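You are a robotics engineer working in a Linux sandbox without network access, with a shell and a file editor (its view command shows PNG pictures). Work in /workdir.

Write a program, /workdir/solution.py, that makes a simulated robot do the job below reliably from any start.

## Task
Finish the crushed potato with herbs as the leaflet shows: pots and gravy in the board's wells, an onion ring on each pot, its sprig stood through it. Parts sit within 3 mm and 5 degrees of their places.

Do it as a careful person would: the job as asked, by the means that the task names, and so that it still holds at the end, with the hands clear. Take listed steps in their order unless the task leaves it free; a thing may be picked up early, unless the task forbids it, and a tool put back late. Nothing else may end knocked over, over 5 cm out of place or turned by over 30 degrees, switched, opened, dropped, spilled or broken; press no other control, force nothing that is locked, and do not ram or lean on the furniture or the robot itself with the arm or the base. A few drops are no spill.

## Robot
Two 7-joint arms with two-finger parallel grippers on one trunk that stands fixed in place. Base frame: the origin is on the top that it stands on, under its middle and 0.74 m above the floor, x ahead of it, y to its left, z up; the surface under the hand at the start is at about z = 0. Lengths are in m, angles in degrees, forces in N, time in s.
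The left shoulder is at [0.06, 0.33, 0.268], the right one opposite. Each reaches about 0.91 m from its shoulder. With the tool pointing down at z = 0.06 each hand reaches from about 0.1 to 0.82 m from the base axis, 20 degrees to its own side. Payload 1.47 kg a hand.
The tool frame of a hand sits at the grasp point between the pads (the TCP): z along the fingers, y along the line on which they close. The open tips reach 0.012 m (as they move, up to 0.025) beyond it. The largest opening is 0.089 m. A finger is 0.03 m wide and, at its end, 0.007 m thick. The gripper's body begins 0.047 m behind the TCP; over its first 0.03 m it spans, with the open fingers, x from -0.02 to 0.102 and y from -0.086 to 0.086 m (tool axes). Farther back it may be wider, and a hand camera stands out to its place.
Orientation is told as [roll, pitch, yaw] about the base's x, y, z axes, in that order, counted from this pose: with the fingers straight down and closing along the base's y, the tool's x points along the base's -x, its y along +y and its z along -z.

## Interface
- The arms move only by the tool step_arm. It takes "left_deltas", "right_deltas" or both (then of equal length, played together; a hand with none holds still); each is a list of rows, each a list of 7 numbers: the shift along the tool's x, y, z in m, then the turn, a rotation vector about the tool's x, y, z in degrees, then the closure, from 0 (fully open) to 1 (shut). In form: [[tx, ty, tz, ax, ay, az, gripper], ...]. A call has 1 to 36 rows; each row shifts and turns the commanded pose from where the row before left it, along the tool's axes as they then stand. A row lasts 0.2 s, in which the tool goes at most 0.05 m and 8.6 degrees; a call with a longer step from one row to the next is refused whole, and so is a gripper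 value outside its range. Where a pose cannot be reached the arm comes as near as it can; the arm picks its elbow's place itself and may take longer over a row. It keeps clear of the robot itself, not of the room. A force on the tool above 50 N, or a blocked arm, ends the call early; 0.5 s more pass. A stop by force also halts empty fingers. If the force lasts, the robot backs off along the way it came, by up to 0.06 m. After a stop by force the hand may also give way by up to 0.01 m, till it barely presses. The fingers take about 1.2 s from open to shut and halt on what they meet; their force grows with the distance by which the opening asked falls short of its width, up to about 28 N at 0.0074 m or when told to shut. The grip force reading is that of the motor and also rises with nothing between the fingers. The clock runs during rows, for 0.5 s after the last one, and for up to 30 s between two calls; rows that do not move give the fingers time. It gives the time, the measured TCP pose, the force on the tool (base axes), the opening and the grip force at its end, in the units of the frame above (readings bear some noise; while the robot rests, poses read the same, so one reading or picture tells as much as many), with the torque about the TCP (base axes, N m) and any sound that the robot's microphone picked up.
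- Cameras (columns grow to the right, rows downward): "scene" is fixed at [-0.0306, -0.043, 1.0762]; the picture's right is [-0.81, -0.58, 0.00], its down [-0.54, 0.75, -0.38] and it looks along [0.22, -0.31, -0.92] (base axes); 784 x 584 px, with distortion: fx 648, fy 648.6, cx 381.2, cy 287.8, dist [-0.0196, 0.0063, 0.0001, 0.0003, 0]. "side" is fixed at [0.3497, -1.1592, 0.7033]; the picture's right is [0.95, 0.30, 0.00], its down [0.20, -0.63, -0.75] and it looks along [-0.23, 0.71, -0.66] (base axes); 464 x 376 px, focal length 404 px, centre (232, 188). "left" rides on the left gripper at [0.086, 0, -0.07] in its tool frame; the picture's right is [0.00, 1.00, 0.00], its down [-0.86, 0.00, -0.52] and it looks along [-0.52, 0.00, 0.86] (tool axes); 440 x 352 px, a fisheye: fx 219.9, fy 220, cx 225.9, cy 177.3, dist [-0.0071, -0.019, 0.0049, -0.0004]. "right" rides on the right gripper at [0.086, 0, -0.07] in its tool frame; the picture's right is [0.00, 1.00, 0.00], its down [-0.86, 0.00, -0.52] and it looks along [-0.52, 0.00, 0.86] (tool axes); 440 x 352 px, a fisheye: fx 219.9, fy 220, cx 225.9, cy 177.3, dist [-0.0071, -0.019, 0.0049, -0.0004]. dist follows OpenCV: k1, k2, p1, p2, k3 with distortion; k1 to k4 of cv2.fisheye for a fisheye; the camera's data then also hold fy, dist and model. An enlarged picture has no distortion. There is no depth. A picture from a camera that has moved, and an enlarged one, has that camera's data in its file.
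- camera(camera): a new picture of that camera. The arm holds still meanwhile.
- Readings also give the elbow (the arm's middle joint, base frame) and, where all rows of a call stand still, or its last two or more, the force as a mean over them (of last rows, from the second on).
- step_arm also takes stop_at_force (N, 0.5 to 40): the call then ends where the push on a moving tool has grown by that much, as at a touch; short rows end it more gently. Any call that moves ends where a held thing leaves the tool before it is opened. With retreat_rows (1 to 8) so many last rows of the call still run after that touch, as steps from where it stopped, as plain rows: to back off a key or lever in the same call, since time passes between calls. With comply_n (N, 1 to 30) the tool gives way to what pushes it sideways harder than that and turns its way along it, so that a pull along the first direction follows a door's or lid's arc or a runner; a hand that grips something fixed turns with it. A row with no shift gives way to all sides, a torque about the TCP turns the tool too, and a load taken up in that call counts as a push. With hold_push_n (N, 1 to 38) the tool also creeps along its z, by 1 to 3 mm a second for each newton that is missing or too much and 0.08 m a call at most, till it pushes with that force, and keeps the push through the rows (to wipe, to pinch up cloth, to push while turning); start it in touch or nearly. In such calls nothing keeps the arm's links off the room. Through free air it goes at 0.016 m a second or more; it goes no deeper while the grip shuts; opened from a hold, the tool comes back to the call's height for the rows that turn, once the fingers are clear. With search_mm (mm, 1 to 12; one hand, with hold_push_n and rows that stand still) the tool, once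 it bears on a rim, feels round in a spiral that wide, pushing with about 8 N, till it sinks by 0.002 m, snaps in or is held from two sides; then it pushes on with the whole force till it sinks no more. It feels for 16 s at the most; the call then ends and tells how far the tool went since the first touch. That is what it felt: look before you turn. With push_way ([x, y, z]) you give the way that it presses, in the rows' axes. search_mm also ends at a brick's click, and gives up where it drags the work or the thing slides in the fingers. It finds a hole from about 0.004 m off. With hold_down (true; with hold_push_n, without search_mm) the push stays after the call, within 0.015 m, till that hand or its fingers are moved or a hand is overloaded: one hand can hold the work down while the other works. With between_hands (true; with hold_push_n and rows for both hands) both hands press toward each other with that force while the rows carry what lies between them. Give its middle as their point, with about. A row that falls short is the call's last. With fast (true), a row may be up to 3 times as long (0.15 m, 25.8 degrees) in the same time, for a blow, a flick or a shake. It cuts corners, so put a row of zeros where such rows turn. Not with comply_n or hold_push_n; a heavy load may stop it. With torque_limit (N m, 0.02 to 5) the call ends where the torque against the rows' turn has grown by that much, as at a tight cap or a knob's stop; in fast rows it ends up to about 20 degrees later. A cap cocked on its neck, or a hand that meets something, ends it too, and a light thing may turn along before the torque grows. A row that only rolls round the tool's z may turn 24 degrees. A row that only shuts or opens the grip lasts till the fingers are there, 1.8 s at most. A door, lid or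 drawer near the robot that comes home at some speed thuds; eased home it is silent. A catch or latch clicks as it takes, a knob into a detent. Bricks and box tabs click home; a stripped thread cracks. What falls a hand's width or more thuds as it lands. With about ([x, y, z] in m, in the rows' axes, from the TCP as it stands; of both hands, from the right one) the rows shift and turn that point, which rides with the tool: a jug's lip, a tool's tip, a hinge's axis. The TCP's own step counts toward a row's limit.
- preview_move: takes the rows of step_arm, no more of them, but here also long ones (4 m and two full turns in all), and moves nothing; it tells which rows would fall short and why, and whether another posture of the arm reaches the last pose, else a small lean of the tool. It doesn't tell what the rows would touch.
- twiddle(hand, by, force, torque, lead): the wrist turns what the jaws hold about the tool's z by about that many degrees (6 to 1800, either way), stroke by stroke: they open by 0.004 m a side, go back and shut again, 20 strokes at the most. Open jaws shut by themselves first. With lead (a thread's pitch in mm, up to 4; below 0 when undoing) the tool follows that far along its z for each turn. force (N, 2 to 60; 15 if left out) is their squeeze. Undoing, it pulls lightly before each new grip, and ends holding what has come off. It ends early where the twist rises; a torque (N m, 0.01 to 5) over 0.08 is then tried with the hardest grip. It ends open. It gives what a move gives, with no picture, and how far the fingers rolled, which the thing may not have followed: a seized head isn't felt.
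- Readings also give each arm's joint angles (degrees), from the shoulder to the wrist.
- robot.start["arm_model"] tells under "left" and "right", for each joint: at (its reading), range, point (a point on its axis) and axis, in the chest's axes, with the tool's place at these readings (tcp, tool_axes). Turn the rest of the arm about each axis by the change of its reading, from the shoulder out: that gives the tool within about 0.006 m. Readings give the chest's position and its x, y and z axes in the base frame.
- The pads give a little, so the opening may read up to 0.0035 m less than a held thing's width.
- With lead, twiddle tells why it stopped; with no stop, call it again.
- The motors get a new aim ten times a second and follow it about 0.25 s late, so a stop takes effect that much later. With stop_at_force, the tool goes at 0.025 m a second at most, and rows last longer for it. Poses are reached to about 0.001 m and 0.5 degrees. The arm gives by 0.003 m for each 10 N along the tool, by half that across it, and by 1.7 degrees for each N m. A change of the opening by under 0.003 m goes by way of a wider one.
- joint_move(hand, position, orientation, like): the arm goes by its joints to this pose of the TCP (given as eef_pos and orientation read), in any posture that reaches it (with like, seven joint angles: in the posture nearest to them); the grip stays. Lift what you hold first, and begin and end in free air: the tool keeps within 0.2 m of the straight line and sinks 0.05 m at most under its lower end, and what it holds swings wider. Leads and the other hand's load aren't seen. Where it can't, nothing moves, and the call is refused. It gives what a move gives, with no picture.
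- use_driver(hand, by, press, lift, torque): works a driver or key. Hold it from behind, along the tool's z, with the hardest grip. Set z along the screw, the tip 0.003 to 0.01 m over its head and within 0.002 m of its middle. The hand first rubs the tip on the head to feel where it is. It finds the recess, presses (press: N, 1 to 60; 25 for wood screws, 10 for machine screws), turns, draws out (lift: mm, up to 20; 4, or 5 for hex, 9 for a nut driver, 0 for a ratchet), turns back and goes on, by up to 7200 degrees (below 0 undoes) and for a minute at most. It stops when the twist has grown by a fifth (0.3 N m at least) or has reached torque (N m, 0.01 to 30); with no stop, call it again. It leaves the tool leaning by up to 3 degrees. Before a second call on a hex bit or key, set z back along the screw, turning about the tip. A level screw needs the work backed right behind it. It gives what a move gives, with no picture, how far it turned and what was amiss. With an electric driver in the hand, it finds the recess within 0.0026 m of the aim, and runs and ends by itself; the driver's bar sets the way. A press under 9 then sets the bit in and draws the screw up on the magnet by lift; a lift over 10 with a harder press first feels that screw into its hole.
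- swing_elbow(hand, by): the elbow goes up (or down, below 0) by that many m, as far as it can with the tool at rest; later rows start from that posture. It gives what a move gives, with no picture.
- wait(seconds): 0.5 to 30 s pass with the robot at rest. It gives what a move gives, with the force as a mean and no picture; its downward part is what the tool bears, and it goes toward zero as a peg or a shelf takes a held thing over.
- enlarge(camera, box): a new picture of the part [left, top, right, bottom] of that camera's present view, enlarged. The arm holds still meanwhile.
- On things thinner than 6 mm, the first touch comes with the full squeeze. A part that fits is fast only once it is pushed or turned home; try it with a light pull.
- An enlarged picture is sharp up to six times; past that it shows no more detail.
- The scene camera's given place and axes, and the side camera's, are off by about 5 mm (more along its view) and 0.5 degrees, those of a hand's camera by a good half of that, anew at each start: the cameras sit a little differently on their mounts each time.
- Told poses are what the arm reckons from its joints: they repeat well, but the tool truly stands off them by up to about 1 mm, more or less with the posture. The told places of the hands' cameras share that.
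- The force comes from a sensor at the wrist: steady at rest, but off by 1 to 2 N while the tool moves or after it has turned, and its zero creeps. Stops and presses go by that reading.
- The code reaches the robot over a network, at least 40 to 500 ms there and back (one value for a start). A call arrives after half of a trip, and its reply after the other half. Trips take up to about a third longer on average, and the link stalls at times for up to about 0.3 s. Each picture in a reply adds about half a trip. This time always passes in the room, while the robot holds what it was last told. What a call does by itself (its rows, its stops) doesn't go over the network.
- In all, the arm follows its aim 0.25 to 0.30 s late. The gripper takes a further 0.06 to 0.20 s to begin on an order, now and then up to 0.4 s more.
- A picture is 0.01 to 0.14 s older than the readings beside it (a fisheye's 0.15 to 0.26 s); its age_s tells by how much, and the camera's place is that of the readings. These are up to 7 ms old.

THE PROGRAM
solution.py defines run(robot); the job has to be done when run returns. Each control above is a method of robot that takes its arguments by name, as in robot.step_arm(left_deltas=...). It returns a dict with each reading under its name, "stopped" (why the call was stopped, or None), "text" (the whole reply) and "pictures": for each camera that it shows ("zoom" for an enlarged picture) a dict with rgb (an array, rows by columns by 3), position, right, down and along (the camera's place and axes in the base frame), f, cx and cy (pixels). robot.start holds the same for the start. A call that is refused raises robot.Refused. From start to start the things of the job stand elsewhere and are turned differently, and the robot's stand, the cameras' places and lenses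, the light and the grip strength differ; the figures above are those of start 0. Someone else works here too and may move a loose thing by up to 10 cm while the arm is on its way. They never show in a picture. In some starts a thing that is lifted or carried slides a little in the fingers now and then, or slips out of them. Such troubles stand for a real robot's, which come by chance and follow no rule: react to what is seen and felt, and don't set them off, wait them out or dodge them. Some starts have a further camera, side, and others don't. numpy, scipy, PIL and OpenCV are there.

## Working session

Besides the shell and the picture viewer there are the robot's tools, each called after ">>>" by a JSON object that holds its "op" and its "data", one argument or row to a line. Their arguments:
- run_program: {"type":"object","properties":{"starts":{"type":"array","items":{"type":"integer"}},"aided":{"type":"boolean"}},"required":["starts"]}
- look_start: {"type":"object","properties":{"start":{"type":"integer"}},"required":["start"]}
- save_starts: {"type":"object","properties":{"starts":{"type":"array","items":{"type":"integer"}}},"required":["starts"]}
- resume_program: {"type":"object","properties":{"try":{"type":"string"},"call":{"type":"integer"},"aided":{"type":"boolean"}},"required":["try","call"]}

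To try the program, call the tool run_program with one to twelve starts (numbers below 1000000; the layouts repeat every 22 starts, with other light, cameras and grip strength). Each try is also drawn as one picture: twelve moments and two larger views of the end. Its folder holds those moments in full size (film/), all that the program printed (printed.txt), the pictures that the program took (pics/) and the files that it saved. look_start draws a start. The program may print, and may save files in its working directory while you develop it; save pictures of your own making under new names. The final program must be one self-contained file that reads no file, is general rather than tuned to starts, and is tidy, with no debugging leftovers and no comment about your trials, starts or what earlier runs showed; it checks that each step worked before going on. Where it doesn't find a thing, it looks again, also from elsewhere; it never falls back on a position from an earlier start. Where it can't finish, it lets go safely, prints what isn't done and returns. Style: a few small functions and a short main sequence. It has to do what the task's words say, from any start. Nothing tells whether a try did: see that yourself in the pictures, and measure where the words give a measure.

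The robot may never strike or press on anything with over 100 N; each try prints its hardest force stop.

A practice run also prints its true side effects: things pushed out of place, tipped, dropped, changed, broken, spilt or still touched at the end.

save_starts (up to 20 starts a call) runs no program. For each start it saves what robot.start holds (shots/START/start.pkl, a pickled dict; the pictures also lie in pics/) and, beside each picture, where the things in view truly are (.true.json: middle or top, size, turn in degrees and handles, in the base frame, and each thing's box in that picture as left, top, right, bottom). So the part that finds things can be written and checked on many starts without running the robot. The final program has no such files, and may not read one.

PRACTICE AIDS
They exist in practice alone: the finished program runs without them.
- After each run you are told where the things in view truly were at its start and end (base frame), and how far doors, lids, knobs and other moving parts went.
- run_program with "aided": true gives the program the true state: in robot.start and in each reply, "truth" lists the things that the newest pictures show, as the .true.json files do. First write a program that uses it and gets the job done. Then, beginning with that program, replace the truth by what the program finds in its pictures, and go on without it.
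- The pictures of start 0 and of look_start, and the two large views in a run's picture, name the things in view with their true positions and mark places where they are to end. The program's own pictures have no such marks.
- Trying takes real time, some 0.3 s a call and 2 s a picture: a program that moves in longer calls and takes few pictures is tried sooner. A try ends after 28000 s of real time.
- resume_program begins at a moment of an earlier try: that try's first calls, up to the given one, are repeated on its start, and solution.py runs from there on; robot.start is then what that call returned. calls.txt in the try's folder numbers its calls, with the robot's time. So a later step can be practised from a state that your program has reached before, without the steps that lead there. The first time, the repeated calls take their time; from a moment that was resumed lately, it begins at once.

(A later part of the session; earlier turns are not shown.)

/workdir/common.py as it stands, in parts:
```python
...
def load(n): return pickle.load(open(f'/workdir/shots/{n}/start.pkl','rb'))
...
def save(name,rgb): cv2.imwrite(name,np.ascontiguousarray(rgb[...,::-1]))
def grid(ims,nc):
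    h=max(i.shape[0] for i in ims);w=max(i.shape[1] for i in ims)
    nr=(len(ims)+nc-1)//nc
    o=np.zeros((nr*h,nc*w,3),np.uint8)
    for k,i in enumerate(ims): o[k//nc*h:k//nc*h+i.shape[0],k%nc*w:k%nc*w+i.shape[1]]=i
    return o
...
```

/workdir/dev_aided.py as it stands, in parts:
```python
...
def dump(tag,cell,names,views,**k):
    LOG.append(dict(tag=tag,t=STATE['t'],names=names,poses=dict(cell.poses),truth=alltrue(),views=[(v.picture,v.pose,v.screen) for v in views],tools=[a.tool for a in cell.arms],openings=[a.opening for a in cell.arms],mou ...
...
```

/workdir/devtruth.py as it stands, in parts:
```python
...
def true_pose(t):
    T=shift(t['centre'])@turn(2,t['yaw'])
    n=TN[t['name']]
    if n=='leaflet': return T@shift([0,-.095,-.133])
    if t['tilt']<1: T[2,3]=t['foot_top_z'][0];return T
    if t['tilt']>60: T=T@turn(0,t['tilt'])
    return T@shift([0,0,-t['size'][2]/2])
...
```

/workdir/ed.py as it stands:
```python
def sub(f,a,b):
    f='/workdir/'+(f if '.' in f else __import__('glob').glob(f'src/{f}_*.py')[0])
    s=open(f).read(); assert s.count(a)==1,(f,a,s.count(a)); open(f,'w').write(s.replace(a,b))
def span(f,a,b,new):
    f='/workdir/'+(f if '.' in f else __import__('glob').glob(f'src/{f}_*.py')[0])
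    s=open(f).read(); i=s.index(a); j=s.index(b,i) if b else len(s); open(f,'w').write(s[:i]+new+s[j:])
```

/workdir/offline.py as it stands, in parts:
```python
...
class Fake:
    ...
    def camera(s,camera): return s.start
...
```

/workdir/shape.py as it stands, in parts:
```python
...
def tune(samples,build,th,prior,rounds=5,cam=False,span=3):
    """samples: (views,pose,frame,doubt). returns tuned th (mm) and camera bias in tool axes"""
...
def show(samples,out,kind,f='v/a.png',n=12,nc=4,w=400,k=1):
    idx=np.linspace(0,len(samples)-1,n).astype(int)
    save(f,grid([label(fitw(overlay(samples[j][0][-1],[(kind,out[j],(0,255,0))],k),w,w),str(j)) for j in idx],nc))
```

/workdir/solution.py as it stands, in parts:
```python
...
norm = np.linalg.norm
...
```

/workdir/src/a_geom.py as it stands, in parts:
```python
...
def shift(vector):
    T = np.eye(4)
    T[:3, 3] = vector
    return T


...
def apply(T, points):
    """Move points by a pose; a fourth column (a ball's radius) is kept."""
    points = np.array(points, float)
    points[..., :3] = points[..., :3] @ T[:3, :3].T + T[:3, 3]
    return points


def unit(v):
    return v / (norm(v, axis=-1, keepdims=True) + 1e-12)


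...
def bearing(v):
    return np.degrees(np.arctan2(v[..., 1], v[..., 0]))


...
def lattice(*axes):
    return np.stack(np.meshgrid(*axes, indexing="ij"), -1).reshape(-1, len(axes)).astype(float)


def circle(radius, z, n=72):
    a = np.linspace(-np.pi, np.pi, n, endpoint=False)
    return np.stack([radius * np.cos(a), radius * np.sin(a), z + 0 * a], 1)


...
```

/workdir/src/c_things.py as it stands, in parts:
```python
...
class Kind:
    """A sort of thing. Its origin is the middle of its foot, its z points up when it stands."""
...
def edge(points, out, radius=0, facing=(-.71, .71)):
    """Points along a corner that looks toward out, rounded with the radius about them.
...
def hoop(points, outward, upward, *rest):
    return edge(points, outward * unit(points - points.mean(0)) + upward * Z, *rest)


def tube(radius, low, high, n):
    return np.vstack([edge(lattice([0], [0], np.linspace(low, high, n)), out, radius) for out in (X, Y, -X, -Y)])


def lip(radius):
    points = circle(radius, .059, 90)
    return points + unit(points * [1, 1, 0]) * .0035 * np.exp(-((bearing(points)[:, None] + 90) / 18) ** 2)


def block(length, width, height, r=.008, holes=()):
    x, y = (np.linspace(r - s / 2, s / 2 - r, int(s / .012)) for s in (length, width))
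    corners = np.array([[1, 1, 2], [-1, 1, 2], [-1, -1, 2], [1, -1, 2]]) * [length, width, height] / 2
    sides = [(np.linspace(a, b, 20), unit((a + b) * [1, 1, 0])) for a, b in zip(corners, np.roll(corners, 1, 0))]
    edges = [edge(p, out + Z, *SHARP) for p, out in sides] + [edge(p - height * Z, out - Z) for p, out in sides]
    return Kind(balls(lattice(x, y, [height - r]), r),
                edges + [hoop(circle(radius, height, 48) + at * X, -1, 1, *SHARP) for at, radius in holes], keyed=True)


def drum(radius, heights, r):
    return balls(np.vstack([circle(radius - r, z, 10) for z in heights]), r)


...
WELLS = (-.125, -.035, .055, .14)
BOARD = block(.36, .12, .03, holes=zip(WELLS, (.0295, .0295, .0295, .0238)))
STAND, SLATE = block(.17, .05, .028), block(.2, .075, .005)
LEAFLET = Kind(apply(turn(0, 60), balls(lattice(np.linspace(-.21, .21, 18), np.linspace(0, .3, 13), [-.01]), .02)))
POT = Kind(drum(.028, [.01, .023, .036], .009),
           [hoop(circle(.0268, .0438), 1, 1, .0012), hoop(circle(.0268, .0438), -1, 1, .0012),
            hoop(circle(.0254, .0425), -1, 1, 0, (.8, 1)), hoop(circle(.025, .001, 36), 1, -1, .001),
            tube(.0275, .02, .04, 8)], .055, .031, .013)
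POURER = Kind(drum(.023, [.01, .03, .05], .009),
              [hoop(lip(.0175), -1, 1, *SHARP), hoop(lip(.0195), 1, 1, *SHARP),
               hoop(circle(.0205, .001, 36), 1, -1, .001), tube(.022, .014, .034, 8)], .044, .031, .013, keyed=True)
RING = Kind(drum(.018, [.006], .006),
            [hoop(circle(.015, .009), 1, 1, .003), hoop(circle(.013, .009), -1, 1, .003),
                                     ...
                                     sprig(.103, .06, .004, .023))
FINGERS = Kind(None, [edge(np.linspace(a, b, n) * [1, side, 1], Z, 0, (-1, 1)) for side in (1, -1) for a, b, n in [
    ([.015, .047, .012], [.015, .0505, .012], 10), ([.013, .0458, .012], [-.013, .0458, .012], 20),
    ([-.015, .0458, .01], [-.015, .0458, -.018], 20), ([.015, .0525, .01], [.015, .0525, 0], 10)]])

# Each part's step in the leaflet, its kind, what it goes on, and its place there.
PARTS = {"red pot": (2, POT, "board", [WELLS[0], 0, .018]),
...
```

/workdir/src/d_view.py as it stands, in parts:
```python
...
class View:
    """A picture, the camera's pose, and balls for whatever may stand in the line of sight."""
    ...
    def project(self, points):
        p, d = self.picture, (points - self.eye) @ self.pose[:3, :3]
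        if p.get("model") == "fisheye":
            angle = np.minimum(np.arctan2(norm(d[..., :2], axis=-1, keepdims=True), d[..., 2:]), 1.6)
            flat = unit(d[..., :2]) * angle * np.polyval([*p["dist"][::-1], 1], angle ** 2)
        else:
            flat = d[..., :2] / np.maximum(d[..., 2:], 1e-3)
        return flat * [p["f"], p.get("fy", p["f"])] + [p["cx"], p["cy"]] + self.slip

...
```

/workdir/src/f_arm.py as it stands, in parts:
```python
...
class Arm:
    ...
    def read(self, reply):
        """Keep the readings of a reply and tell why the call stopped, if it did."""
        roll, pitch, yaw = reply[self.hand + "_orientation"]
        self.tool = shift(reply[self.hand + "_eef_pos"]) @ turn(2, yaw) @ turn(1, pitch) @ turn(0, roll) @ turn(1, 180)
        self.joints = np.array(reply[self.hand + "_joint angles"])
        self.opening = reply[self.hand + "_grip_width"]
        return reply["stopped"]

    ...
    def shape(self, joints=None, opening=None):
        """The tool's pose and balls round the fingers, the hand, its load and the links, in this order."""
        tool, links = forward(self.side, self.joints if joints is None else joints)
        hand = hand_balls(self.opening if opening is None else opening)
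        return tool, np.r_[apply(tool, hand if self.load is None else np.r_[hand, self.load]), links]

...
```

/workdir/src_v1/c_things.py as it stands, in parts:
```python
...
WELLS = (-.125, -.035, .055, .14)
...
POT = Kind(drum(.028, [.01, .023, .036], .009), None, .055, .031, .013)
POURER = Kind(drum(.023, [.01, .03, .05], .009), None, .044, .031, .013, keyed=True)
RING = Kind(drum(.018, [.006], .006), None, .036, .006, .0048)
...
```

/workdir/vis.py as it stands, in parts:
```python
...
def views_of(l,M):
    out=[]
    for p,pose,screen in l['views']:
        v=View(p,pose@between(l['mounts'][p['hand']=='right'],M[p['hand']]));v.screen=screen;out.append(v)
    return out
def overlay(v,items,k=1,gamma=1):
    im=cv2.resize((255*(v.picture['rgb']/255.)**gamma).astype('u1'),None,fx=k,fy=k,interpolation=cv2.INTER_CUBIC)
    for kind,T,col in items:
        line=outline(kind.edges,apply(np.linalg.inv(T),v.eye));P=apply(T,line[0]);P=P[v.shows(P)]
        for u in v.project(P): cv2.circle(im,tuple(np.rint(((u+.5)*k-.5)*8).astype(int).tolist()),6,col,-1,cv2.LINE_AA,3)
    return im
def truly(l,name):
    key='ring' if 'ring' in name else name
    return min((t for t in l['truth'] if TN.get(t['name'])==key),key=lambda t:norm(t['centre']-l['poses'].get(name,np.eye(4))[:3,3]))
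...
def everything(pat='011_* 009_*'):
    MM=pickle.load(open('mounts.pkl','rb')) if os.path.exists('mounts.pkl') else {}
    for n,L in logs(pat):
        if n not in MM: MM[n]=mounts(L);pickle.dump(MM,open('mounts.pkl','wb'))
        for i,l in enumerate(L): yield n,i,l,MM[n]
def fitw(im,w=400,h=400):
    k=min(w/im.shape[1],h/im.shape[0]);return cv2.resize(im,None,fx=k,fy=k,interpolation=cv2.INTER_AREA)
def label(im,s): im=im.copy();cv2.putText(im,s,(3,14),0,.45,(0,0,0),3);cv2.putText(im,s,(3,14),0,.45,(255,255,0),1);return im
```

View /workdir/v/a.png

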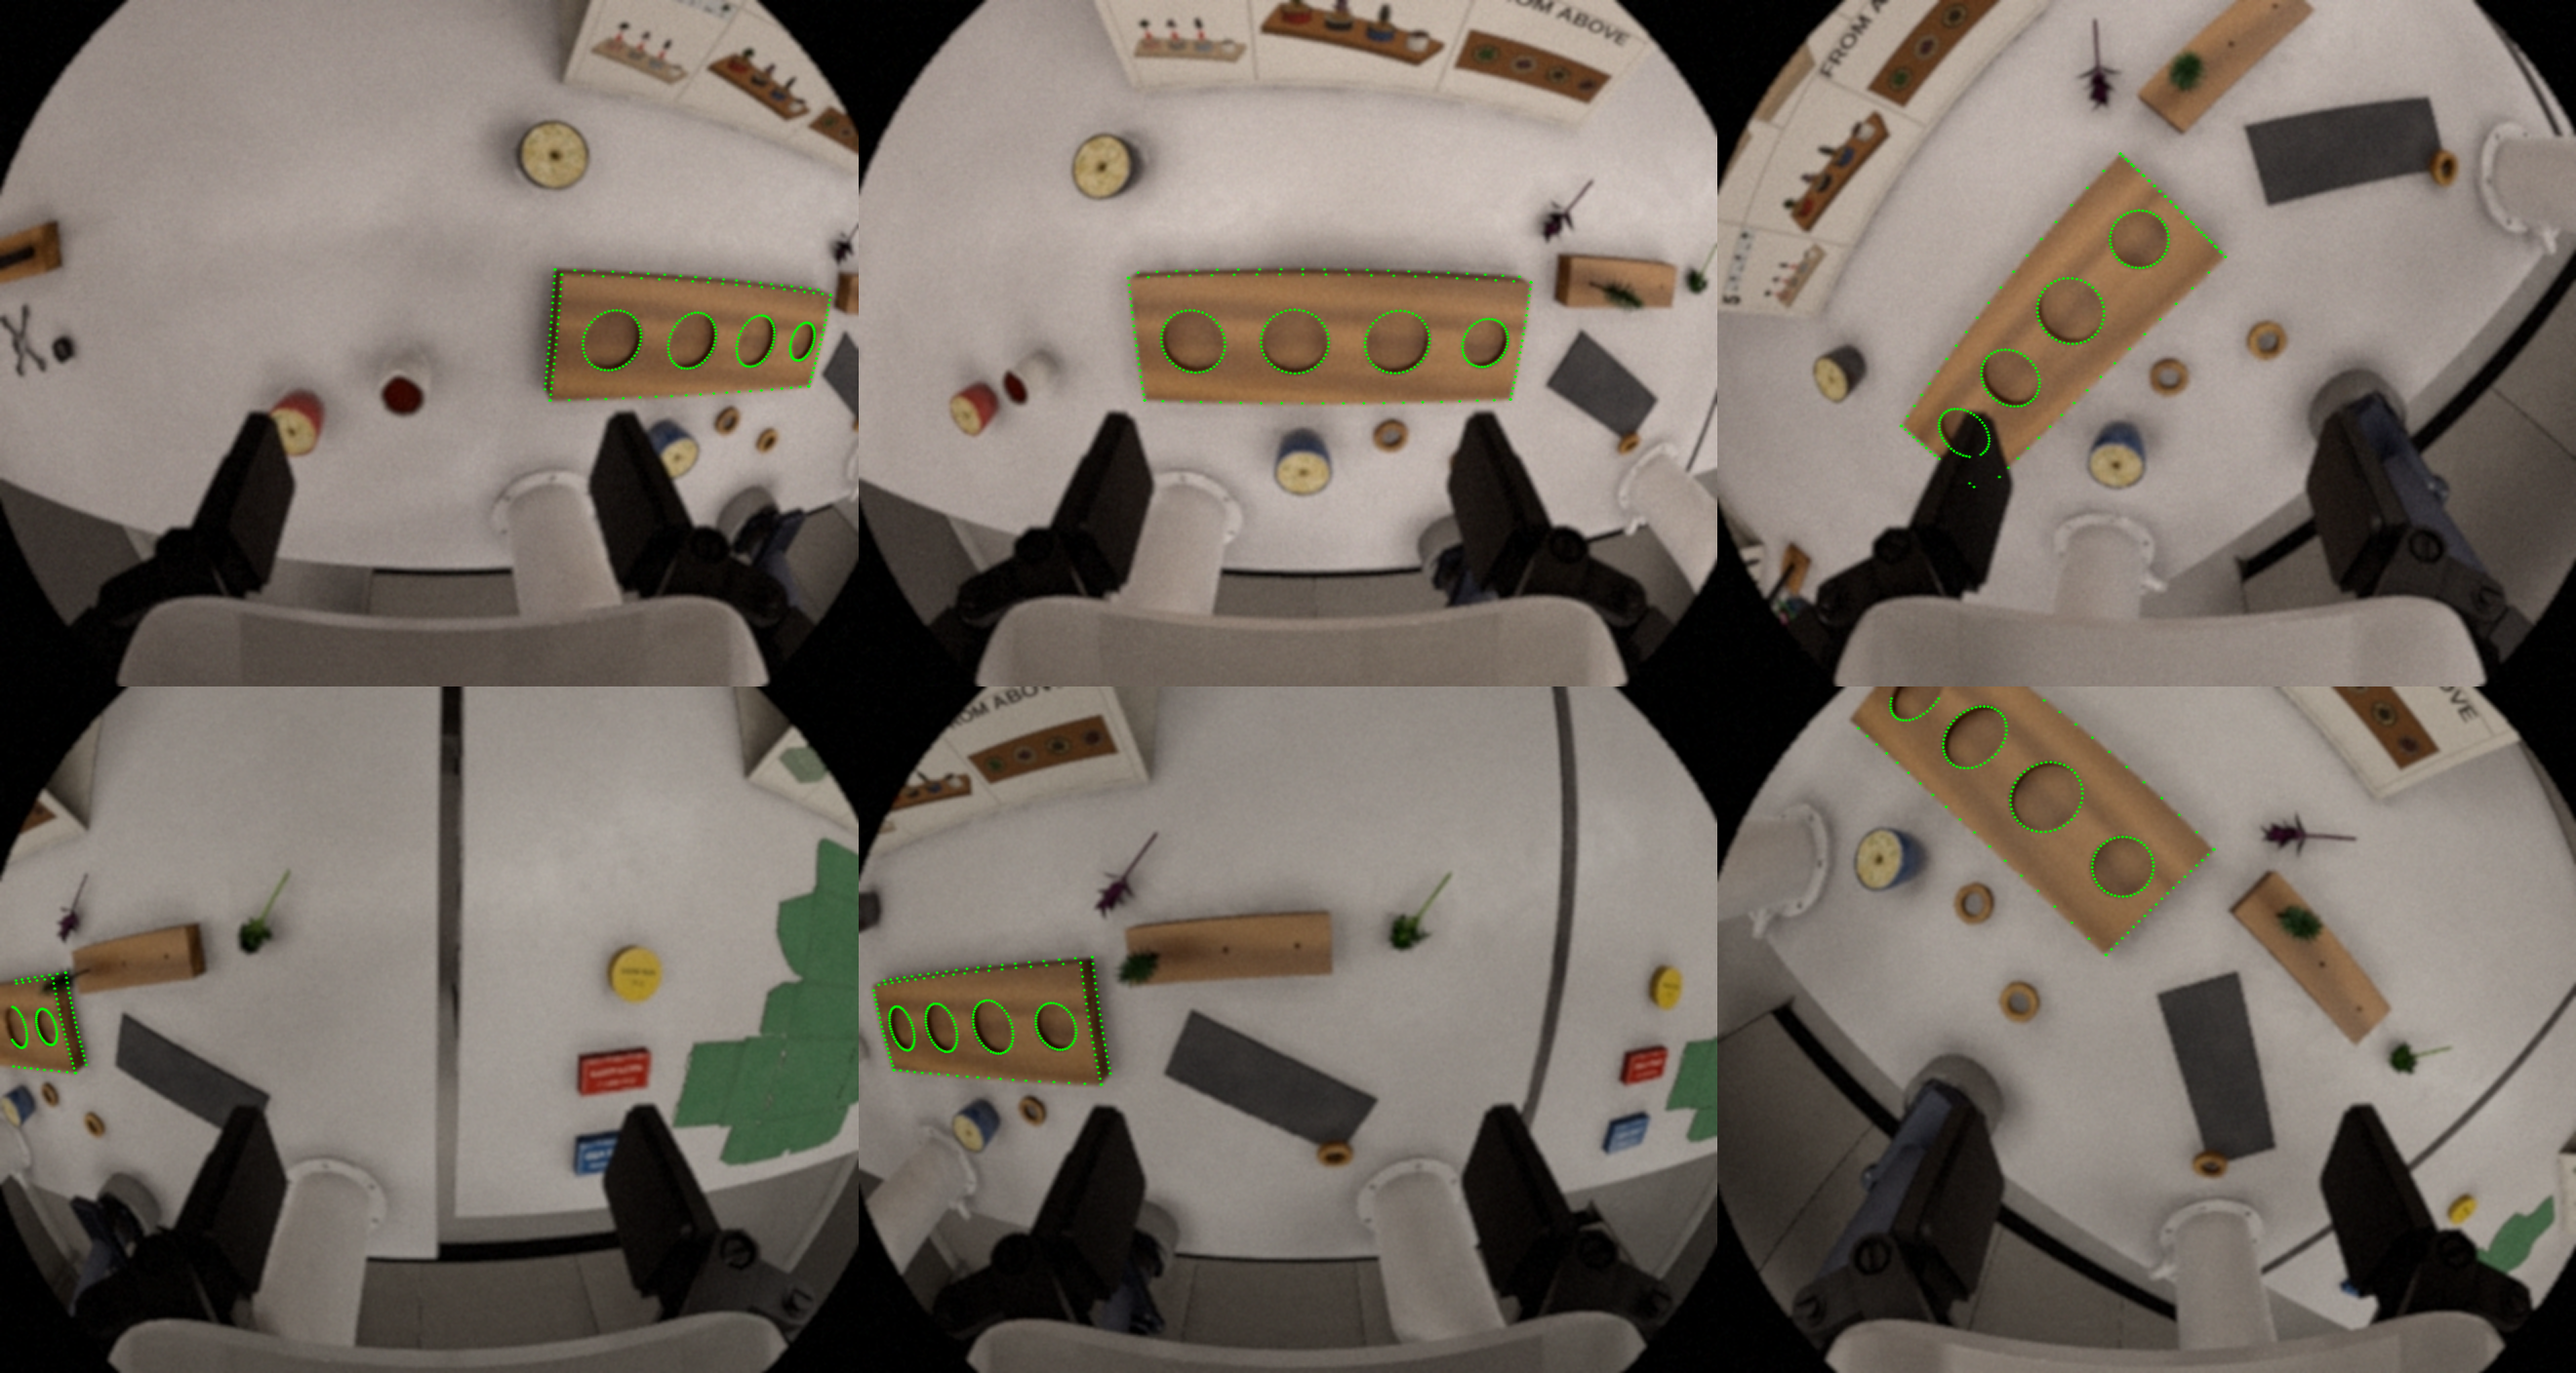

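```bash
cd /workdir && python - <<'E'
from ed import *
sub('d','[p["cx"], p["cy"]] + self.slip','[p["cx"] - .5, p["cy"] - .5] + self.slip')
sub('c','def block(length, width, height, r=.008, holes=()):','def block(length, width, height, feet=0, holes=(), r=.008):')
sub('c','''    edges = [edge(p, out + Z, *SHARP) for p, out in sides] + [edge(p - height * Z, out - Z) for p, out in sides]
''','''    edges = [edge(p, out + Z, *SHARP) for p, out in sides]
    edges += [edge(p - (height - feet) * Z, out - Z) for p, out in sides]
''')
sub('c','block(.36, .12, .03, holes=','block(.36, .12, .03, .006, ')
E
rm mounts.pkl
cat > t.py <<'E'
exec(open('shape.py').read())
SEEN=.3
S=[];P=[]
for n,i,l,M in everything():
    if l['tag'] in('survey',):
        T=true_pose(truly(l,'board'));S.append((views_of(l,M),T,T,np.array([.001,.001,.0002,.05,.05,.5])))
    if l['tag']=='inspect' and 'pot' in l['names'][0]:
        t=truly(l,l['names'][0]);T=true_pose(t);P.append((views_of(l,M),T,T,np.array([.0007,.0007,.0005,.1,.1,1e-3])))
def build(p): return block(p[0],p[1],.03,p[2],zip(WELLS,(p[3],p[3],p[3],p[4])))
th,out,kind=tune(S,build,[360,120,6,29.5,23.8],1,cam=True,rounds=3)
def build(p): return replace(POT,edges=[hoop(circle(p[0],p[1]),1,1,.0012),hoop(circle(p[2],p[1]),-1,1,.0012),hoop(circle(p[3],p[4]),-1,1,0,(.8,1)),hoop(circle(p[5],p[6],36),1,-1,.001),tube(p[7],.01,.04,8)])
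th,out,kind=tune(P,build,[26.8,43.8,26.8,26,42.5,27,1,28],1,cam=True,rounds=3)
R=[]
for n,i,l,M in everything():
    if l['tag']=='recheck' and 'pot' in l['names'][0]:
        t=truly(l,l['names'][0]);T=true_pose(t);R.append((views_of(l,M),T,T,np.array([.0007,.0007,.0005,.1,.1,1e-3])))
th,out,kind=tune(R,build,[26.8,43.8,26.8,26,42.5,27,1,28],1,cam=True,rounds=3)
th,out,kind=tune(R+P,build,[26.8,43.8,26.8,26,42.5,27,1,28],1,cam=True,rounds=3)
E
OMP_NUM_THREADS=1 python t.py; cat p1.txt
```

```text
[0.68 0.7  0.77] [359.14 119.11   6.95  29.29  23.64] [-1.54  0.45 -0.57] hit [0.71 0.54 0.66 0.78 0.73 0.92 0.78 0.84 0.8  0.79 0.75 0.78]
[0.73 0.73 0.79] [358.98 118.97   6.93  29.26  23.62] [-1.63  0.54 -0.64] hit [0.74 0.62 0.78 0.79 0.84 0.96 0.83 0.92 0.81 0.79 0.77 0.79]
[0.73 0.73 0.8 ] [358.96 118.95   6.92  29.26  23.62] [-1.64  0.55 -0.65] hit [0.75 0.63 0.78 0.79 0.84 0.96 0.82 0.92 0.82 0.78 0.77 0.79]
[0.69 0.71 0.83] [26.59 43.11 26.56 25.92 41.91 26.98  1.51 27.82] [-0.88 -0.08  1.36] hit [0.98 0.88 0.67 0.97 0.36]
[0.73 0.79 0.84] [26.57 43.11 26.52 25.94 42.01 26.96  1.57 27.82] [-0.97 -0.1   1.47] hit [1.   0.88 0.73 0.99 0.35]
[0.72 0.79 0.84] [26.57 43.14 26.51 25.94 42.13 26.95  1.61 27.85] [-1.   -0.11  1.48] hit [0.99 0.88 0.74 0.99 0.35]
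[0.   0.52 0.68] [26.53 43.76 26.45 25.77 42.66 26.93  1.91 27.67] [-1.09  0.13  1.04] hit [0.89 0.87 0.4  0.87 0.33]
[0.   0.55 0.72] [26.5  43.88 26.38 25.77 42.93 26.91  2.19 27.59] [-1.2   0.12  1.08] hit [0.91 0.86 0.45 0.96 0.35]
[0.   0.57 0.74] [26.5  43.87 26.38 25.8  43.01 26.91  2.2  27.56] [-1.19  0.12  1.08] hit [0.91 0.86 0.5  0.95 0.34]
[0.   0.52 0.74] [26.54 43.11 26.56 25.87 41.99 26.88  0.99 27.85] [-0.09  0.01  0.56] hit [0.89 0.8  0.57 0.88 0.38]
[0.   0.6  0.78] [26.48 43.41 26.44 25.83 42.44 26.84  1.67 27.79] [-0.18 -0.    0.43] hit [0.95 0.87 0.62 0.95 0.35]
[0.   0.62 0.8 ] [26.45 43.64 26.39 25.8  42.78 26.82  2.04 27.77] [-0.27 -0.02  0.34] hit [0.96 0.87 0.64 0.96 0.34]
10 ['second ring 6.0 True'] [130] 54
1 ['parsley 5.1 True'] [139] 41
    [-41.   8. -22. 131.  28.  65.  33.] [ 0.3   -0.617  0.103] [-0.5   -0.    -0.866] 0.0328 33 61 [ 0.24  -0.915  0.1    0.14 ] 0.0328 180 0.033
    [   8.   17.    4.  142. -102.  -61.   24.] [ 0.302 -0.022  0.176] [ 0.866  0.    -0.5  ] 0.0347 37 61 [ 0.311 -0.006  0.069  0.006] 0.0347 180 0.033
12 ['FAIL basil no clear way for the right arm', 'parsley 9.9 False'] [119] 85
    [-53.  27.  10. 130. 158. -68.  -6.] [ 0.128 -0.51   0.103] [ 0.707  0.    -0.707] 0.0688 37 61 [ 0.06  -0.33   0.08   0.086] 0.0688 180 0.034
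    [ 38.  14.   7. 110.   0. 100.   3.] [ 0.288 -0.093  0.18 ] [-0.707 -0.    -0.707] 0.0347 37 61 [ 0.284 -0.095  0.069  0.006] 0.0347 180 0.034
14 ['FAIL parsley no clear way for the right arm'] [132] 75
    [-44.  40.   9. 112. 143. -78. -15.] [ 0.187 -0.604  0.102] [ 0.793  0.    -0.609] 0.07 3 61 [ 0.176 -0.531 -0.004  0.008] 0.0877 180 0.034
    [ 47.  25.   1.  93.   4. 100.   6.] [ 0.327 -0.004  0.183] [-0.609 -0.    -0.793] 0.0347 37 61 [ 0.327 -0.011  0.069  0.006] 0.0347 180 0.034
16 ['FAIL parsley no clear way for the right arm'] [116] 69
17 [] [148] 70
21 [] [158] 80
```

```bash
cd /workdir && cat > exp2.py <<'E'
import pickle
def run(robot):
    out=[]
    for h in ('left','right'):
        out.append((h,robot.camera(camera=h)['pictures'][h],[robot.enlarge(camera=h,box=b)['pictures']['zoom'] for b in ([170,80,280,190],[90,190,180,280],[270,190,360,280],[60,20,200,160])]))
    pickle.dump((robot.start,out),open('z.pkl','wb'));print(' '*2100)
E
cp exp2.py solution.py
```

```text
(no output)
```

>>> {"op": "run_program", "data": {
  "starts": [0],
  "aided": true
}}

```text
start 0: the program ran to its end; ended at 2 s after 10 calls; force stops 0; side effects: none; picture: runs/016_start0/film.png
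truly, at the start (base frame, m): tasting board middle [0.232, -0.28, 0.015], turned -90.0 degrees; red potato pot middle [0.503, 0.053, 0.023], turned -98.0 degrees; onion ring middle [0.135, -0.681, 0.012], turned -45.0 degrees; parsley sprig middle [0.362, -0.359, 0.017], turned 123.0 degrees; black potato pot middle [0.369, -0.035, 0.023], turned -87.0 degrees; onion ring middle [0.3, -0.757, 0.006], turned -36.0 degrees; purple basil sprig middle [0.418, -0.584, 0.016], turned -137.0 degrees; blue potato pot middle [0.256, -0.029, 0.023], turned -78.0 degrees; onion ring middle [0.366, -0.445, 0.006], turned -33.0 degrees; rosemary sprig middle [0.293, -0.531, 0.058], turned -96.0 degrees; gravy pourer middle [0.12, -0.063, 0.03], turned 67.0 degrees; garnish slate middle [0.096, -0.615, 0.003], turned -66.0 degrees; leaflet middle [0.561, -0.276, 0.133], turned -86.0 degrees; herb stand middle [0.286, -0.588, 0.014], turned -96.0 degrees
truly, at the end (base frame, m): tasting board middle [0.232, -0.28, 0.015], turned -90.0 degrees; red potato pot middle [0.503, 0.053, 0.023], turned -98.0 degrees; onion ring middle [0.135, -0.681, 0.012], turned -45.0 degrees; parsley sprig middle [0.362, -0.359, 0.017], turned 123.0 degrees; black potato pot middle [0.369, -0.035, 0.023], turned -87.0 degrees; onion ring middle [0.3, -0.757, 0.006], turned -36.0 degrees; purple basil sprig middle [0.418, -0.584, 0.016], turned -137.0 degrees; blue potato pot middle [0.256, -0.029, 0.023], turned -78.0 degrees; onion ring middle [0.366, -0.445, 0.006], turned -33.0 degrees; rosemary sprig middle [0.293, -0.531, 0.058], turned -96.0 degrees; gravy pourer middle [0.12, -0.063, 0.03], turned 67.0 degrees; garnish slate middle [0.096, -0.615, 0.003], turned -66.0 degrees; leaflet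 middle [0.561, -0.276, 0.133], turned -86.0 degrees; herb stand middle [0.286, -0.588, 0.014], turned -96.0 degrees
```

```bash
cd /workdir && cat > t.py <<'E'
exec(open('shape.py').read())
st,out=pickle.load(open('runs/016_start0/z.pkl','rb'))
def V(p):
    T=shift(p['position']);T[:3,:3]=np.c_[p['right'],p['down'],p['along']];return View(p,T)
for h,f,zs in out:
    F=V(f);print(h,f['position'],f['cx'],f['cy'])
    for z in zs:
        v=V(z);H,W=z['rgb'].shape[:2];g=lattice(np.arange(H),np.arange(W))
        P=apply(v.pose,np.c_[(g[:,1]+.5-z['cx'])/z['f'],(g[:,0]+.5-z['cy'])/z['f'],np.ones(len(g))])
        uv=F.project(P).reshape(H,W,2).astype('f4');a=cv2.remap(f['rgb'],uv[...,0],uv[...,1],cv2.INTER_CUBIC).mean(2).astype('f4');b=cv2.GaussianBlur(z['rgb'].mean(2).astype('f4'),(0,0),4)
        w=np.eye(2,3,dtype='f4');cc,w=cv2.findTransformECC(a,b,w,cv2.MOTION_AFFINE,(3,100,1e-6))
        print(z['position']-f['position'],z['f'],z['cx'],z['cy'],(W,H),round(cc,3),((w@[W/2,H/2,1]-[W/2,H/2])*220/z['f']).round(2),np.diag(w))
E
OMP_NUM_THREADS=1 python t.py
```

```text
left [ 0.303 -0.043  0.397] 225.9 177.3
[-0.  0. -0.] 799.2 223.6 390.7 (440, 440) 0.974 [0.16 0.3 ] [1.001 1.002]
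[ 0.  0. -0.] 756.9 600.3 -29.2 (440, 440) 0.996 [0.16 0.22] [1.01  1.001]
[0. 0. 0.] 764.9 -155.9 -30.6 (440, 440) 0.997 [-0.14 -0.46] [0.999 0.994]
[0. 0. 0.] 366.9 483.3 463.4 (440, 440) 0.815 [-0.79  1.45] [0.999 0.985]
right [-0.018 -0.73   0.373] 225.9 177.3
[0. 0. 0.] 799.2 223.6 390.7 (440, 440) 0.994 [-0.37 -0.19] [1.013 1.024]
[0. 0. 0.] 756.9 600.3 -29.2 (440, 440) 0.996 [ 0.27 -0.31] [1.003 0.996]
[0. 0. 0.] 764.9 -155.9 -30.6 (440, 440) 0.992 [-0.07 -0.26] [0.998 0.999]
[0. 0. 0.] 366.9 483.3 463.4 (440, 440) 0.749 [0.13 0.08] [1.002 0.998]
```

```bash
cd /workdir && python - <<'E'
from ed import *
span('c','FINGERS = Kind','# Each part','''FINGERS = Kind(None, [edge(np.linspace(a, b, n) * [1, side, 1], Z, 0, (-1, 1)) for side in (1, -1) for a, b, n in [
    ([.014, .047, .012], [.014, .0505, .012], 10), ([.012, .0458, .012], [-.014, .0458, .012], 20),
    ([-.016, .0458, .01], [-.016, .0458, -.018], 20), ([.014, .0525, .01], [.014, .0525, 0], 10)]])

''')
E
rm mounts.pkl
cat > t.py <<'E'
exec(open('shape.py').read())
SEEN=.2
ims=[]
for n,i,l,M in everything():
    if l['tag'] in('inspect','recheck','hand','verify') and l['names'][0]=='gravy':
        t=truly(l,'gravy');T=true_pose(t);vs=views_of(l,M)
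        ims.append(label(fitw(overlay(vs[0],[(POURER,T,(0,255,0))]),300,300),f"{n[4:]} {i} {l['tag']}"))
print(len(ims))
save('v/a.png',grid(ims[:24],6))
E
OMP_NUM_THREADS=1 python t.py
```

```text
30
```

View /workdir/v/a.png

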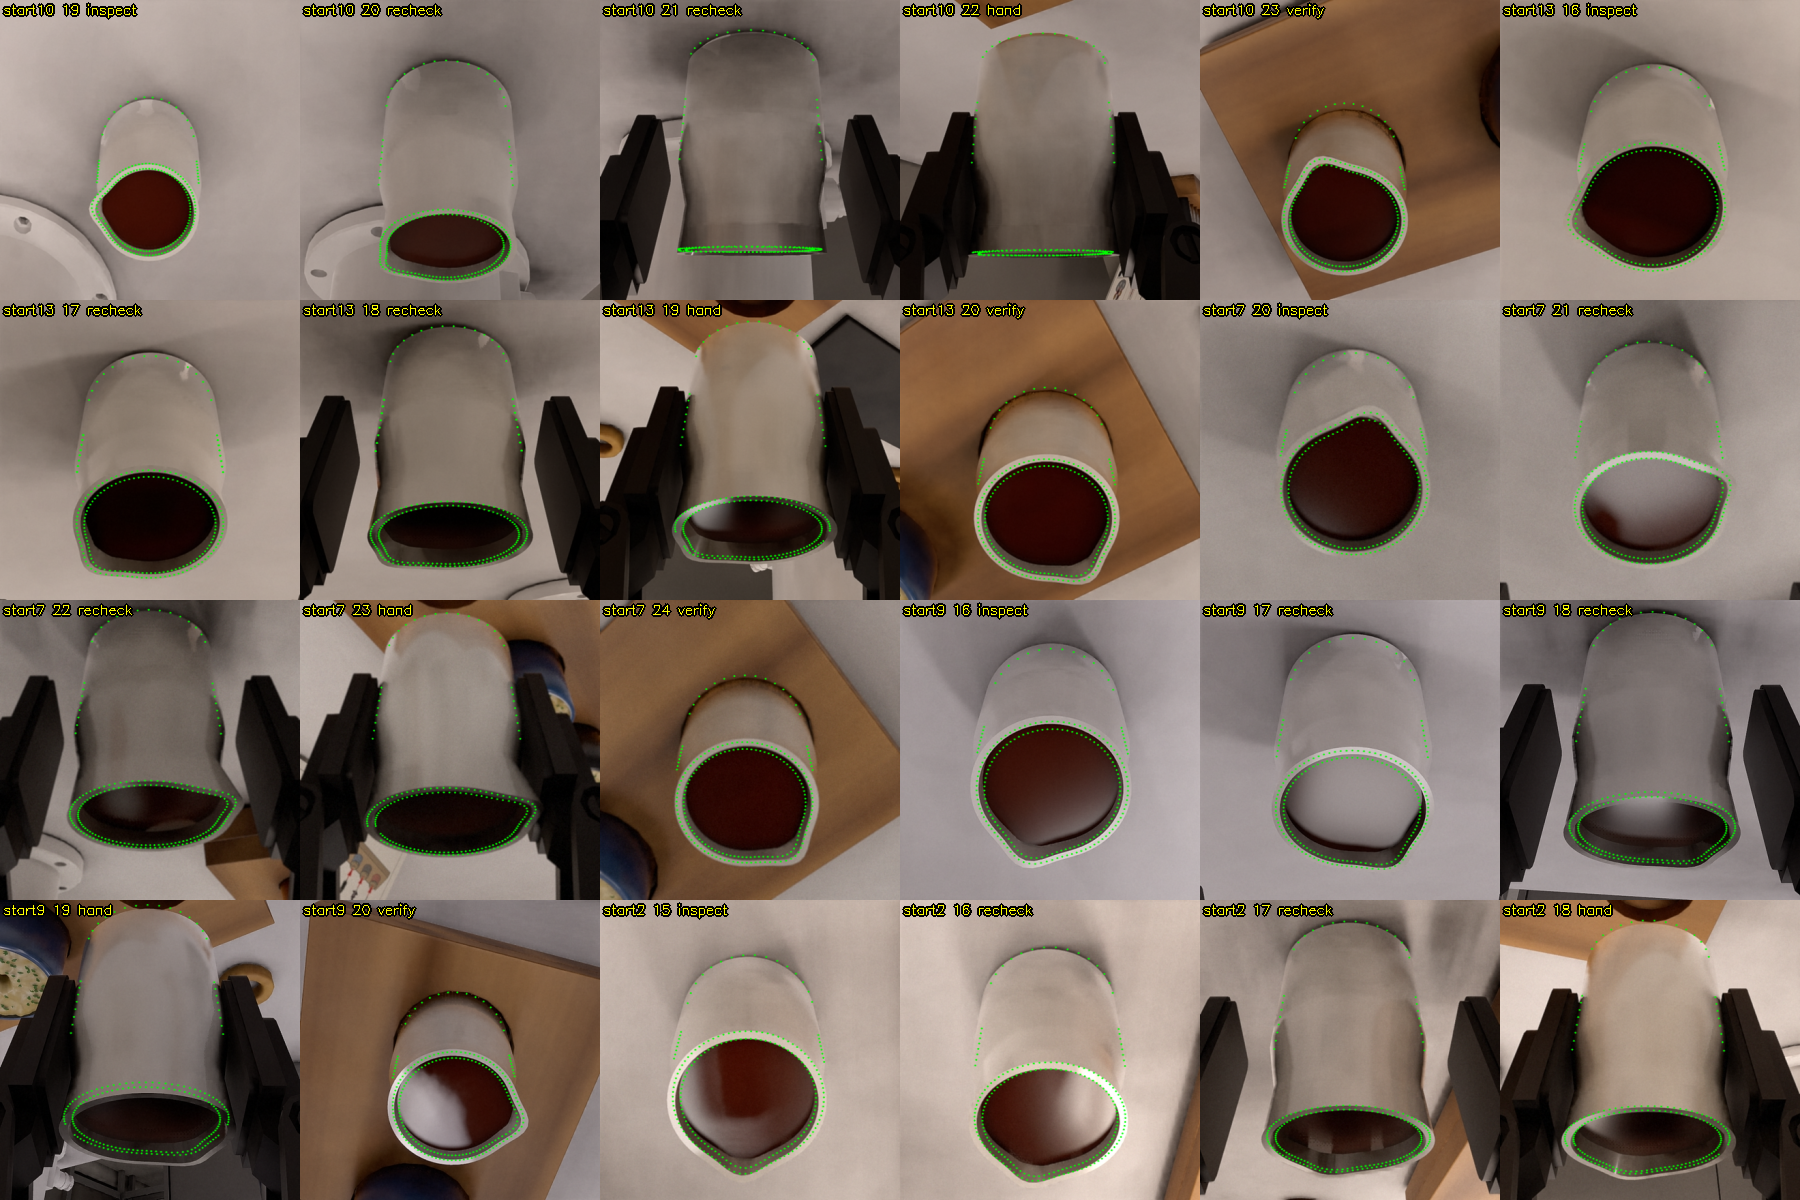

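```bash
cd /workdir && cat > t.py <<'E'
exec(open('shape.py').read())
SEEN=.2
S=[]
for n,i,l,M in everything():
    if l['tag'] in('inspect','recheck','verify') and l['names'][0]=='gravy':
        t=truly(l,'gravy');T=true_pose(t);S.append((views_of(l,M),T,T@shift(.05*Z),np.array([.0007,.0007,.0005,.1,.1,1])))
def lip(radius,z,a,w):
    points = circle(radius, z, 90)
    return points + unit(points * [1, 1, 0]) * a * np.exp(-((bearing(points)[:, None] + 90) / w) ** 2)
def build(p): return replace(POURER,edges=[hoop(lip(p[0],p[2],p[3],p[4]*1e4), -1, 1, *SHARP), hoop(lip(p[1],p[2],p[3],p[4]*1e4), 1, 1, *SHARP),
   hoop(circle(p[5],p[6],36),1,-1,.001), tube(p[7], .016, .034, 8),hoop(lip(p[8],p[9],p[10],p[4]*1e4),-1,1,0,(.75,1))])
th,out,kind=tune(S,build,[18.5,20.5,59,3.5,1.8,20.5,1,22,17.5,53,1],1,rounds=7)
show(S,out,kind,n=8,nc=4,w=400,k=1)
E
OMP_NUM_THREADS=1 python t.py
```

```text
[0.51 0.66 0.69] [18.34 20.61 59.88  3.74  1.77 20.56  1.65 22.18 17.77 53.57  1.  ] [-0. -0.  0.] hit [0.96 0.78 0.28 0.12 0.39]
[0.67 0.68 0.75] [18.33 20.62 59.88  3.83  1.76 20.85  1.83 22.5  18.04 53.28  0.99] [ 0. -0. -0.] hit [0.98 0.86 0.42 0.14 0.42]
[0.66 0.69 0.77] [18.33 20.62 59.87  3.84  1.75 21.14  2.2  22.84 18.19 53.15  1.08] [-0. -0. -0.] hit [0.98 0.86 0.58 0.23 0.48]
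[0.66 0.74 0.8 ] [18.33 20.62 59.86  3.84  1.75 21.31  2.49 23.04 18.26 53.14  1.27] [-0. -0.  0.] hit [0.98 0.87 0.75 0.45 0.5 ]
[0.63 0.75 0.82] [18.32 20.62 59.87  3.84  1.75 21.37  2.64 23.13 18.29 53.19  1.54] [-0. -0.  0.] hit [0.98 0.87 0.76 0.53 0.51]
[0.64 0.73 0.81] [18.32 20.62 59.87  3.84  1.75 21.41  2.73 23.18 18.28 53.28  1.79] [-0. -0.  0.] hit [0.98 0.87 0.77 0.58 0.51]
[0.64 0.72 0.81] [18.32 20.62 59.87  3.83  1.76 21.43  2.78 23.2  18.25 53.45  1.94] [-0. -0.  0.] hit [0.98 0.87 0.77 0.59 0.52]
```

View /workdir/v/a.png

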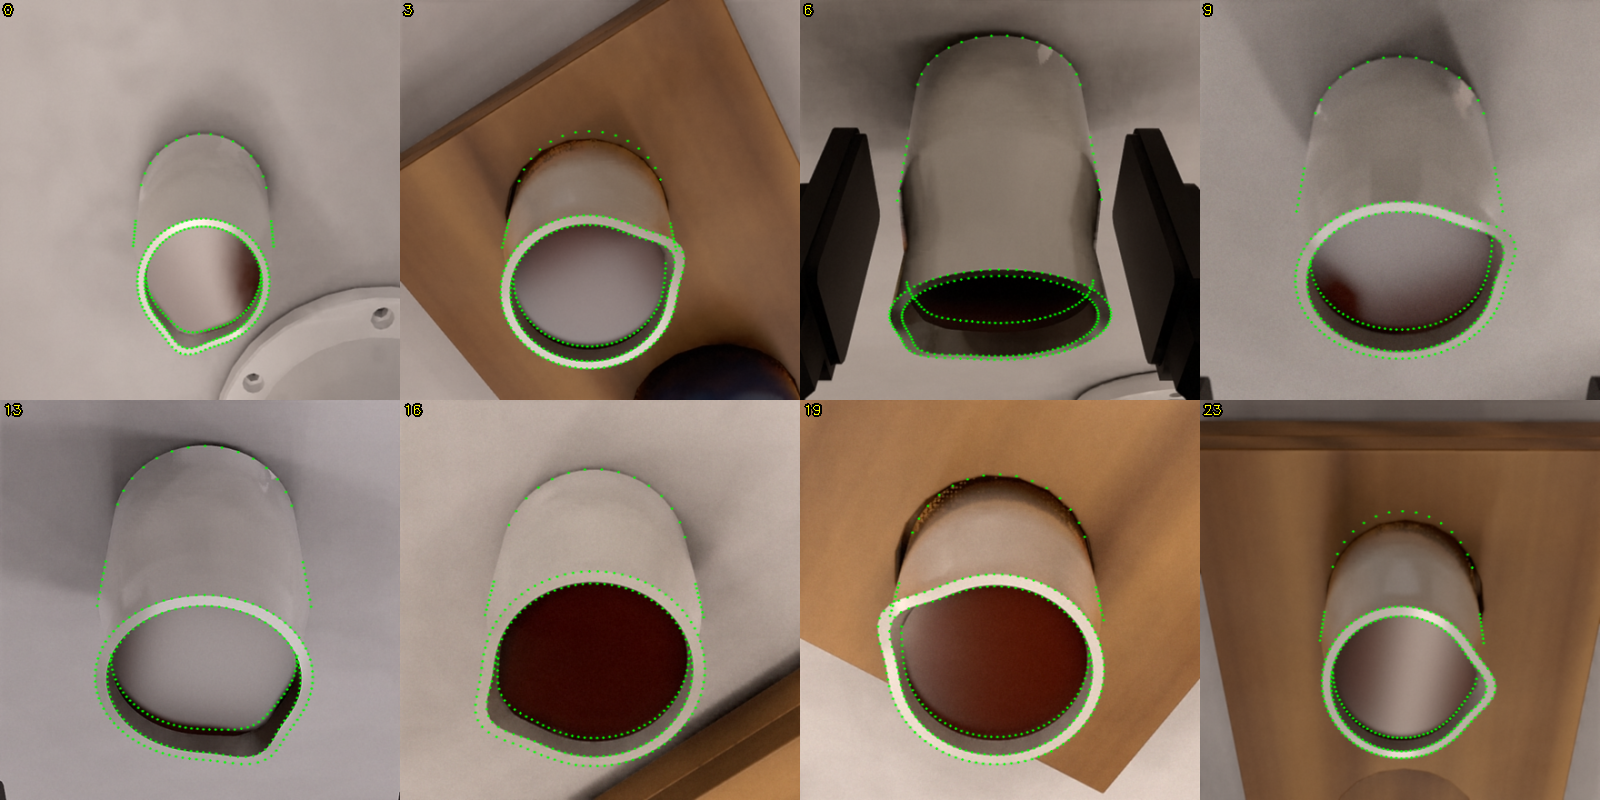

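```bash
cd /workdir && python - <<'E'
from ed import *
sub('c','circle(radius, .059, 90)','circle(radius, .0598, 90)')
sub('c','* .0035 * np.exp(-((bearing(points)[:, None] + 90) / 18) ** 2)','* .0038 * np.exp(-((bearing(points)[:, None] + 90) / 17.5) ** 2)')
span('c','POT = Kind','RING = Kind','''POT = Kind(drum(.028, [.01, .023, .036], .009),
           [hoop(circle(.0266, .0438), 1, 1, .0012), hoop(circle(.0265, .0438), -1, 1, .0012),
            hoop(circle(.0259, .0428), -1, 1, 0, (.8, 1)), hoop(circle(.0269, .0018, 48), 1, -1, .001),
            tube(.0278, .01, .04, 8)], .055, .031, .013)
POURER = Kind(drum(.023, [.01, .03, .05], .009),
              [hoop(lip(.0183), -1, 1, *SHARP), hoop(lip(.0206), 1, 1, *SHARP),
               hoop(circle(.0214, .0027, 48), 1, -1, .001), tube(.0232, .018, .034, 8)], .044, .031, .013, keyed=True)
''')
E
cat > t.py <<'E'
exec(open('shape.py').read())
SEEN=.2
S=[];P=[]
for n,i,l,M in everything():
    if l['tag'] in('inspect','recheck','verify') and 'ring' in l['names'][0]:
        t=truly(l,l['names'][0]);T=true_pose(t)
        if t['tilt']<2 and norm(T[:3,3]-l['poses'][l['names'][0]][:3,3])<.01: S.append((views_of(l,M),T,T@shift(.006*Z),np.array([.0007,.0007,.0005,.1,.1,1e-3])))
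    if l['tag'] in('inspect','recheck') and 'pot' in l['names'][0]:
        t=truly(l,l['names'][0]);T=true_pose(t);P.append((views_of(l,M),T,T,np.array([.0007,.0007,.0005,.1,.1,1e-3])))
def build(p): return replace(RING,edges=[hoop(circle(p[0],p[1]), 1, 1, p[2]), hoop(circle(p[3],p[4]), -1, 1, p[2]),
             hoop(circle(p[5],p[6]), 1, -1, p[2]), hoop(circle(p[7],p[8], 36), -1, -1, p[2], (-.7, -.3))])
th,out,kind=tune(S[::2],build,[15,9,3,13,9,15,3,13,3],1,rounds=5)
show(S[::2],out,kind,n=18,nc=6,w=280,k=1)
def build(p): return replace(POT,edges=[hoop(circle(p[0],p[1]),1,1,.0012),hoop(circle(p[2],p[1]),-1,1,.0012),hoop(circle(p[3],p[4]),-1,1,0,(.8,1)),hoop(circle(p[5],p[6],36),1,-1,.001),tube(p[7],.01,.04,8)])
th,out,kind=tune(P[::2],build,[26.6,43.8,26.5,25.9,42.8,26.9,1.8,27.8],1,rounds=3)
E
OMP_NUM_THREADS=1 python t.py
```

```text
[0.81 0.87 0.95] [15.35  9.09  3.08 13.48  9.03 15.37  2.72 13.25  3.27] [-0. -0. -0.] hit [0.85 0.93 0.86 0.9 ]
[0.87 0.94 0.99] [15.31  8.98  3.22 13.73  9.07 15.41  2.82 13.49  3.26] [-0.  0. -0.] hit [0.95 0.98 0.96 0.92]
[0.87 0.94 0.99] [15.34  9.01  3.2  13.74  9.14 15.46  2.81 13.48  3.26] [-0.  0. -0.] hit [0.95 0.98 0.98 0.92]
[0.87 0.95 0.99] [15.38  9.04  3.16 13.71  9.17 15.51  2.81 13.45  3.23] [-0.  0. -0.] hit [0.95 0.98 0.98 0.92]
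[0.87 0.95 0.99] [15.38  9.04  3.16 13.72  9.19 15.51  2.81 13.45  3.22] [-0.  0. -0.] hit [0.95 0.98 0.98 0.92]
[0.5  0.65 0.8 ] [26.58 44.56 26.49 25.89 43.63 26.92  2.65 27.75] [ 0. -0.  0.] hit [0.95 0.87 0.63 0.96 0.36]
[0.53 0.66 0.81] [26.56 44.64 26.49 25.9  43.78 26.91  2.73 27.72] [ 0. -0.  0.] hit [0.95 0.87 0.65 0.97 0.36]
[0.49 0.66 0.81] [26.56 44.64 26.49 25.91 43.86 26.92  2.75 27.7 ] [ 0. -0.  0.] hit [0.95 0.88 0.65 0.98 0.36]
```

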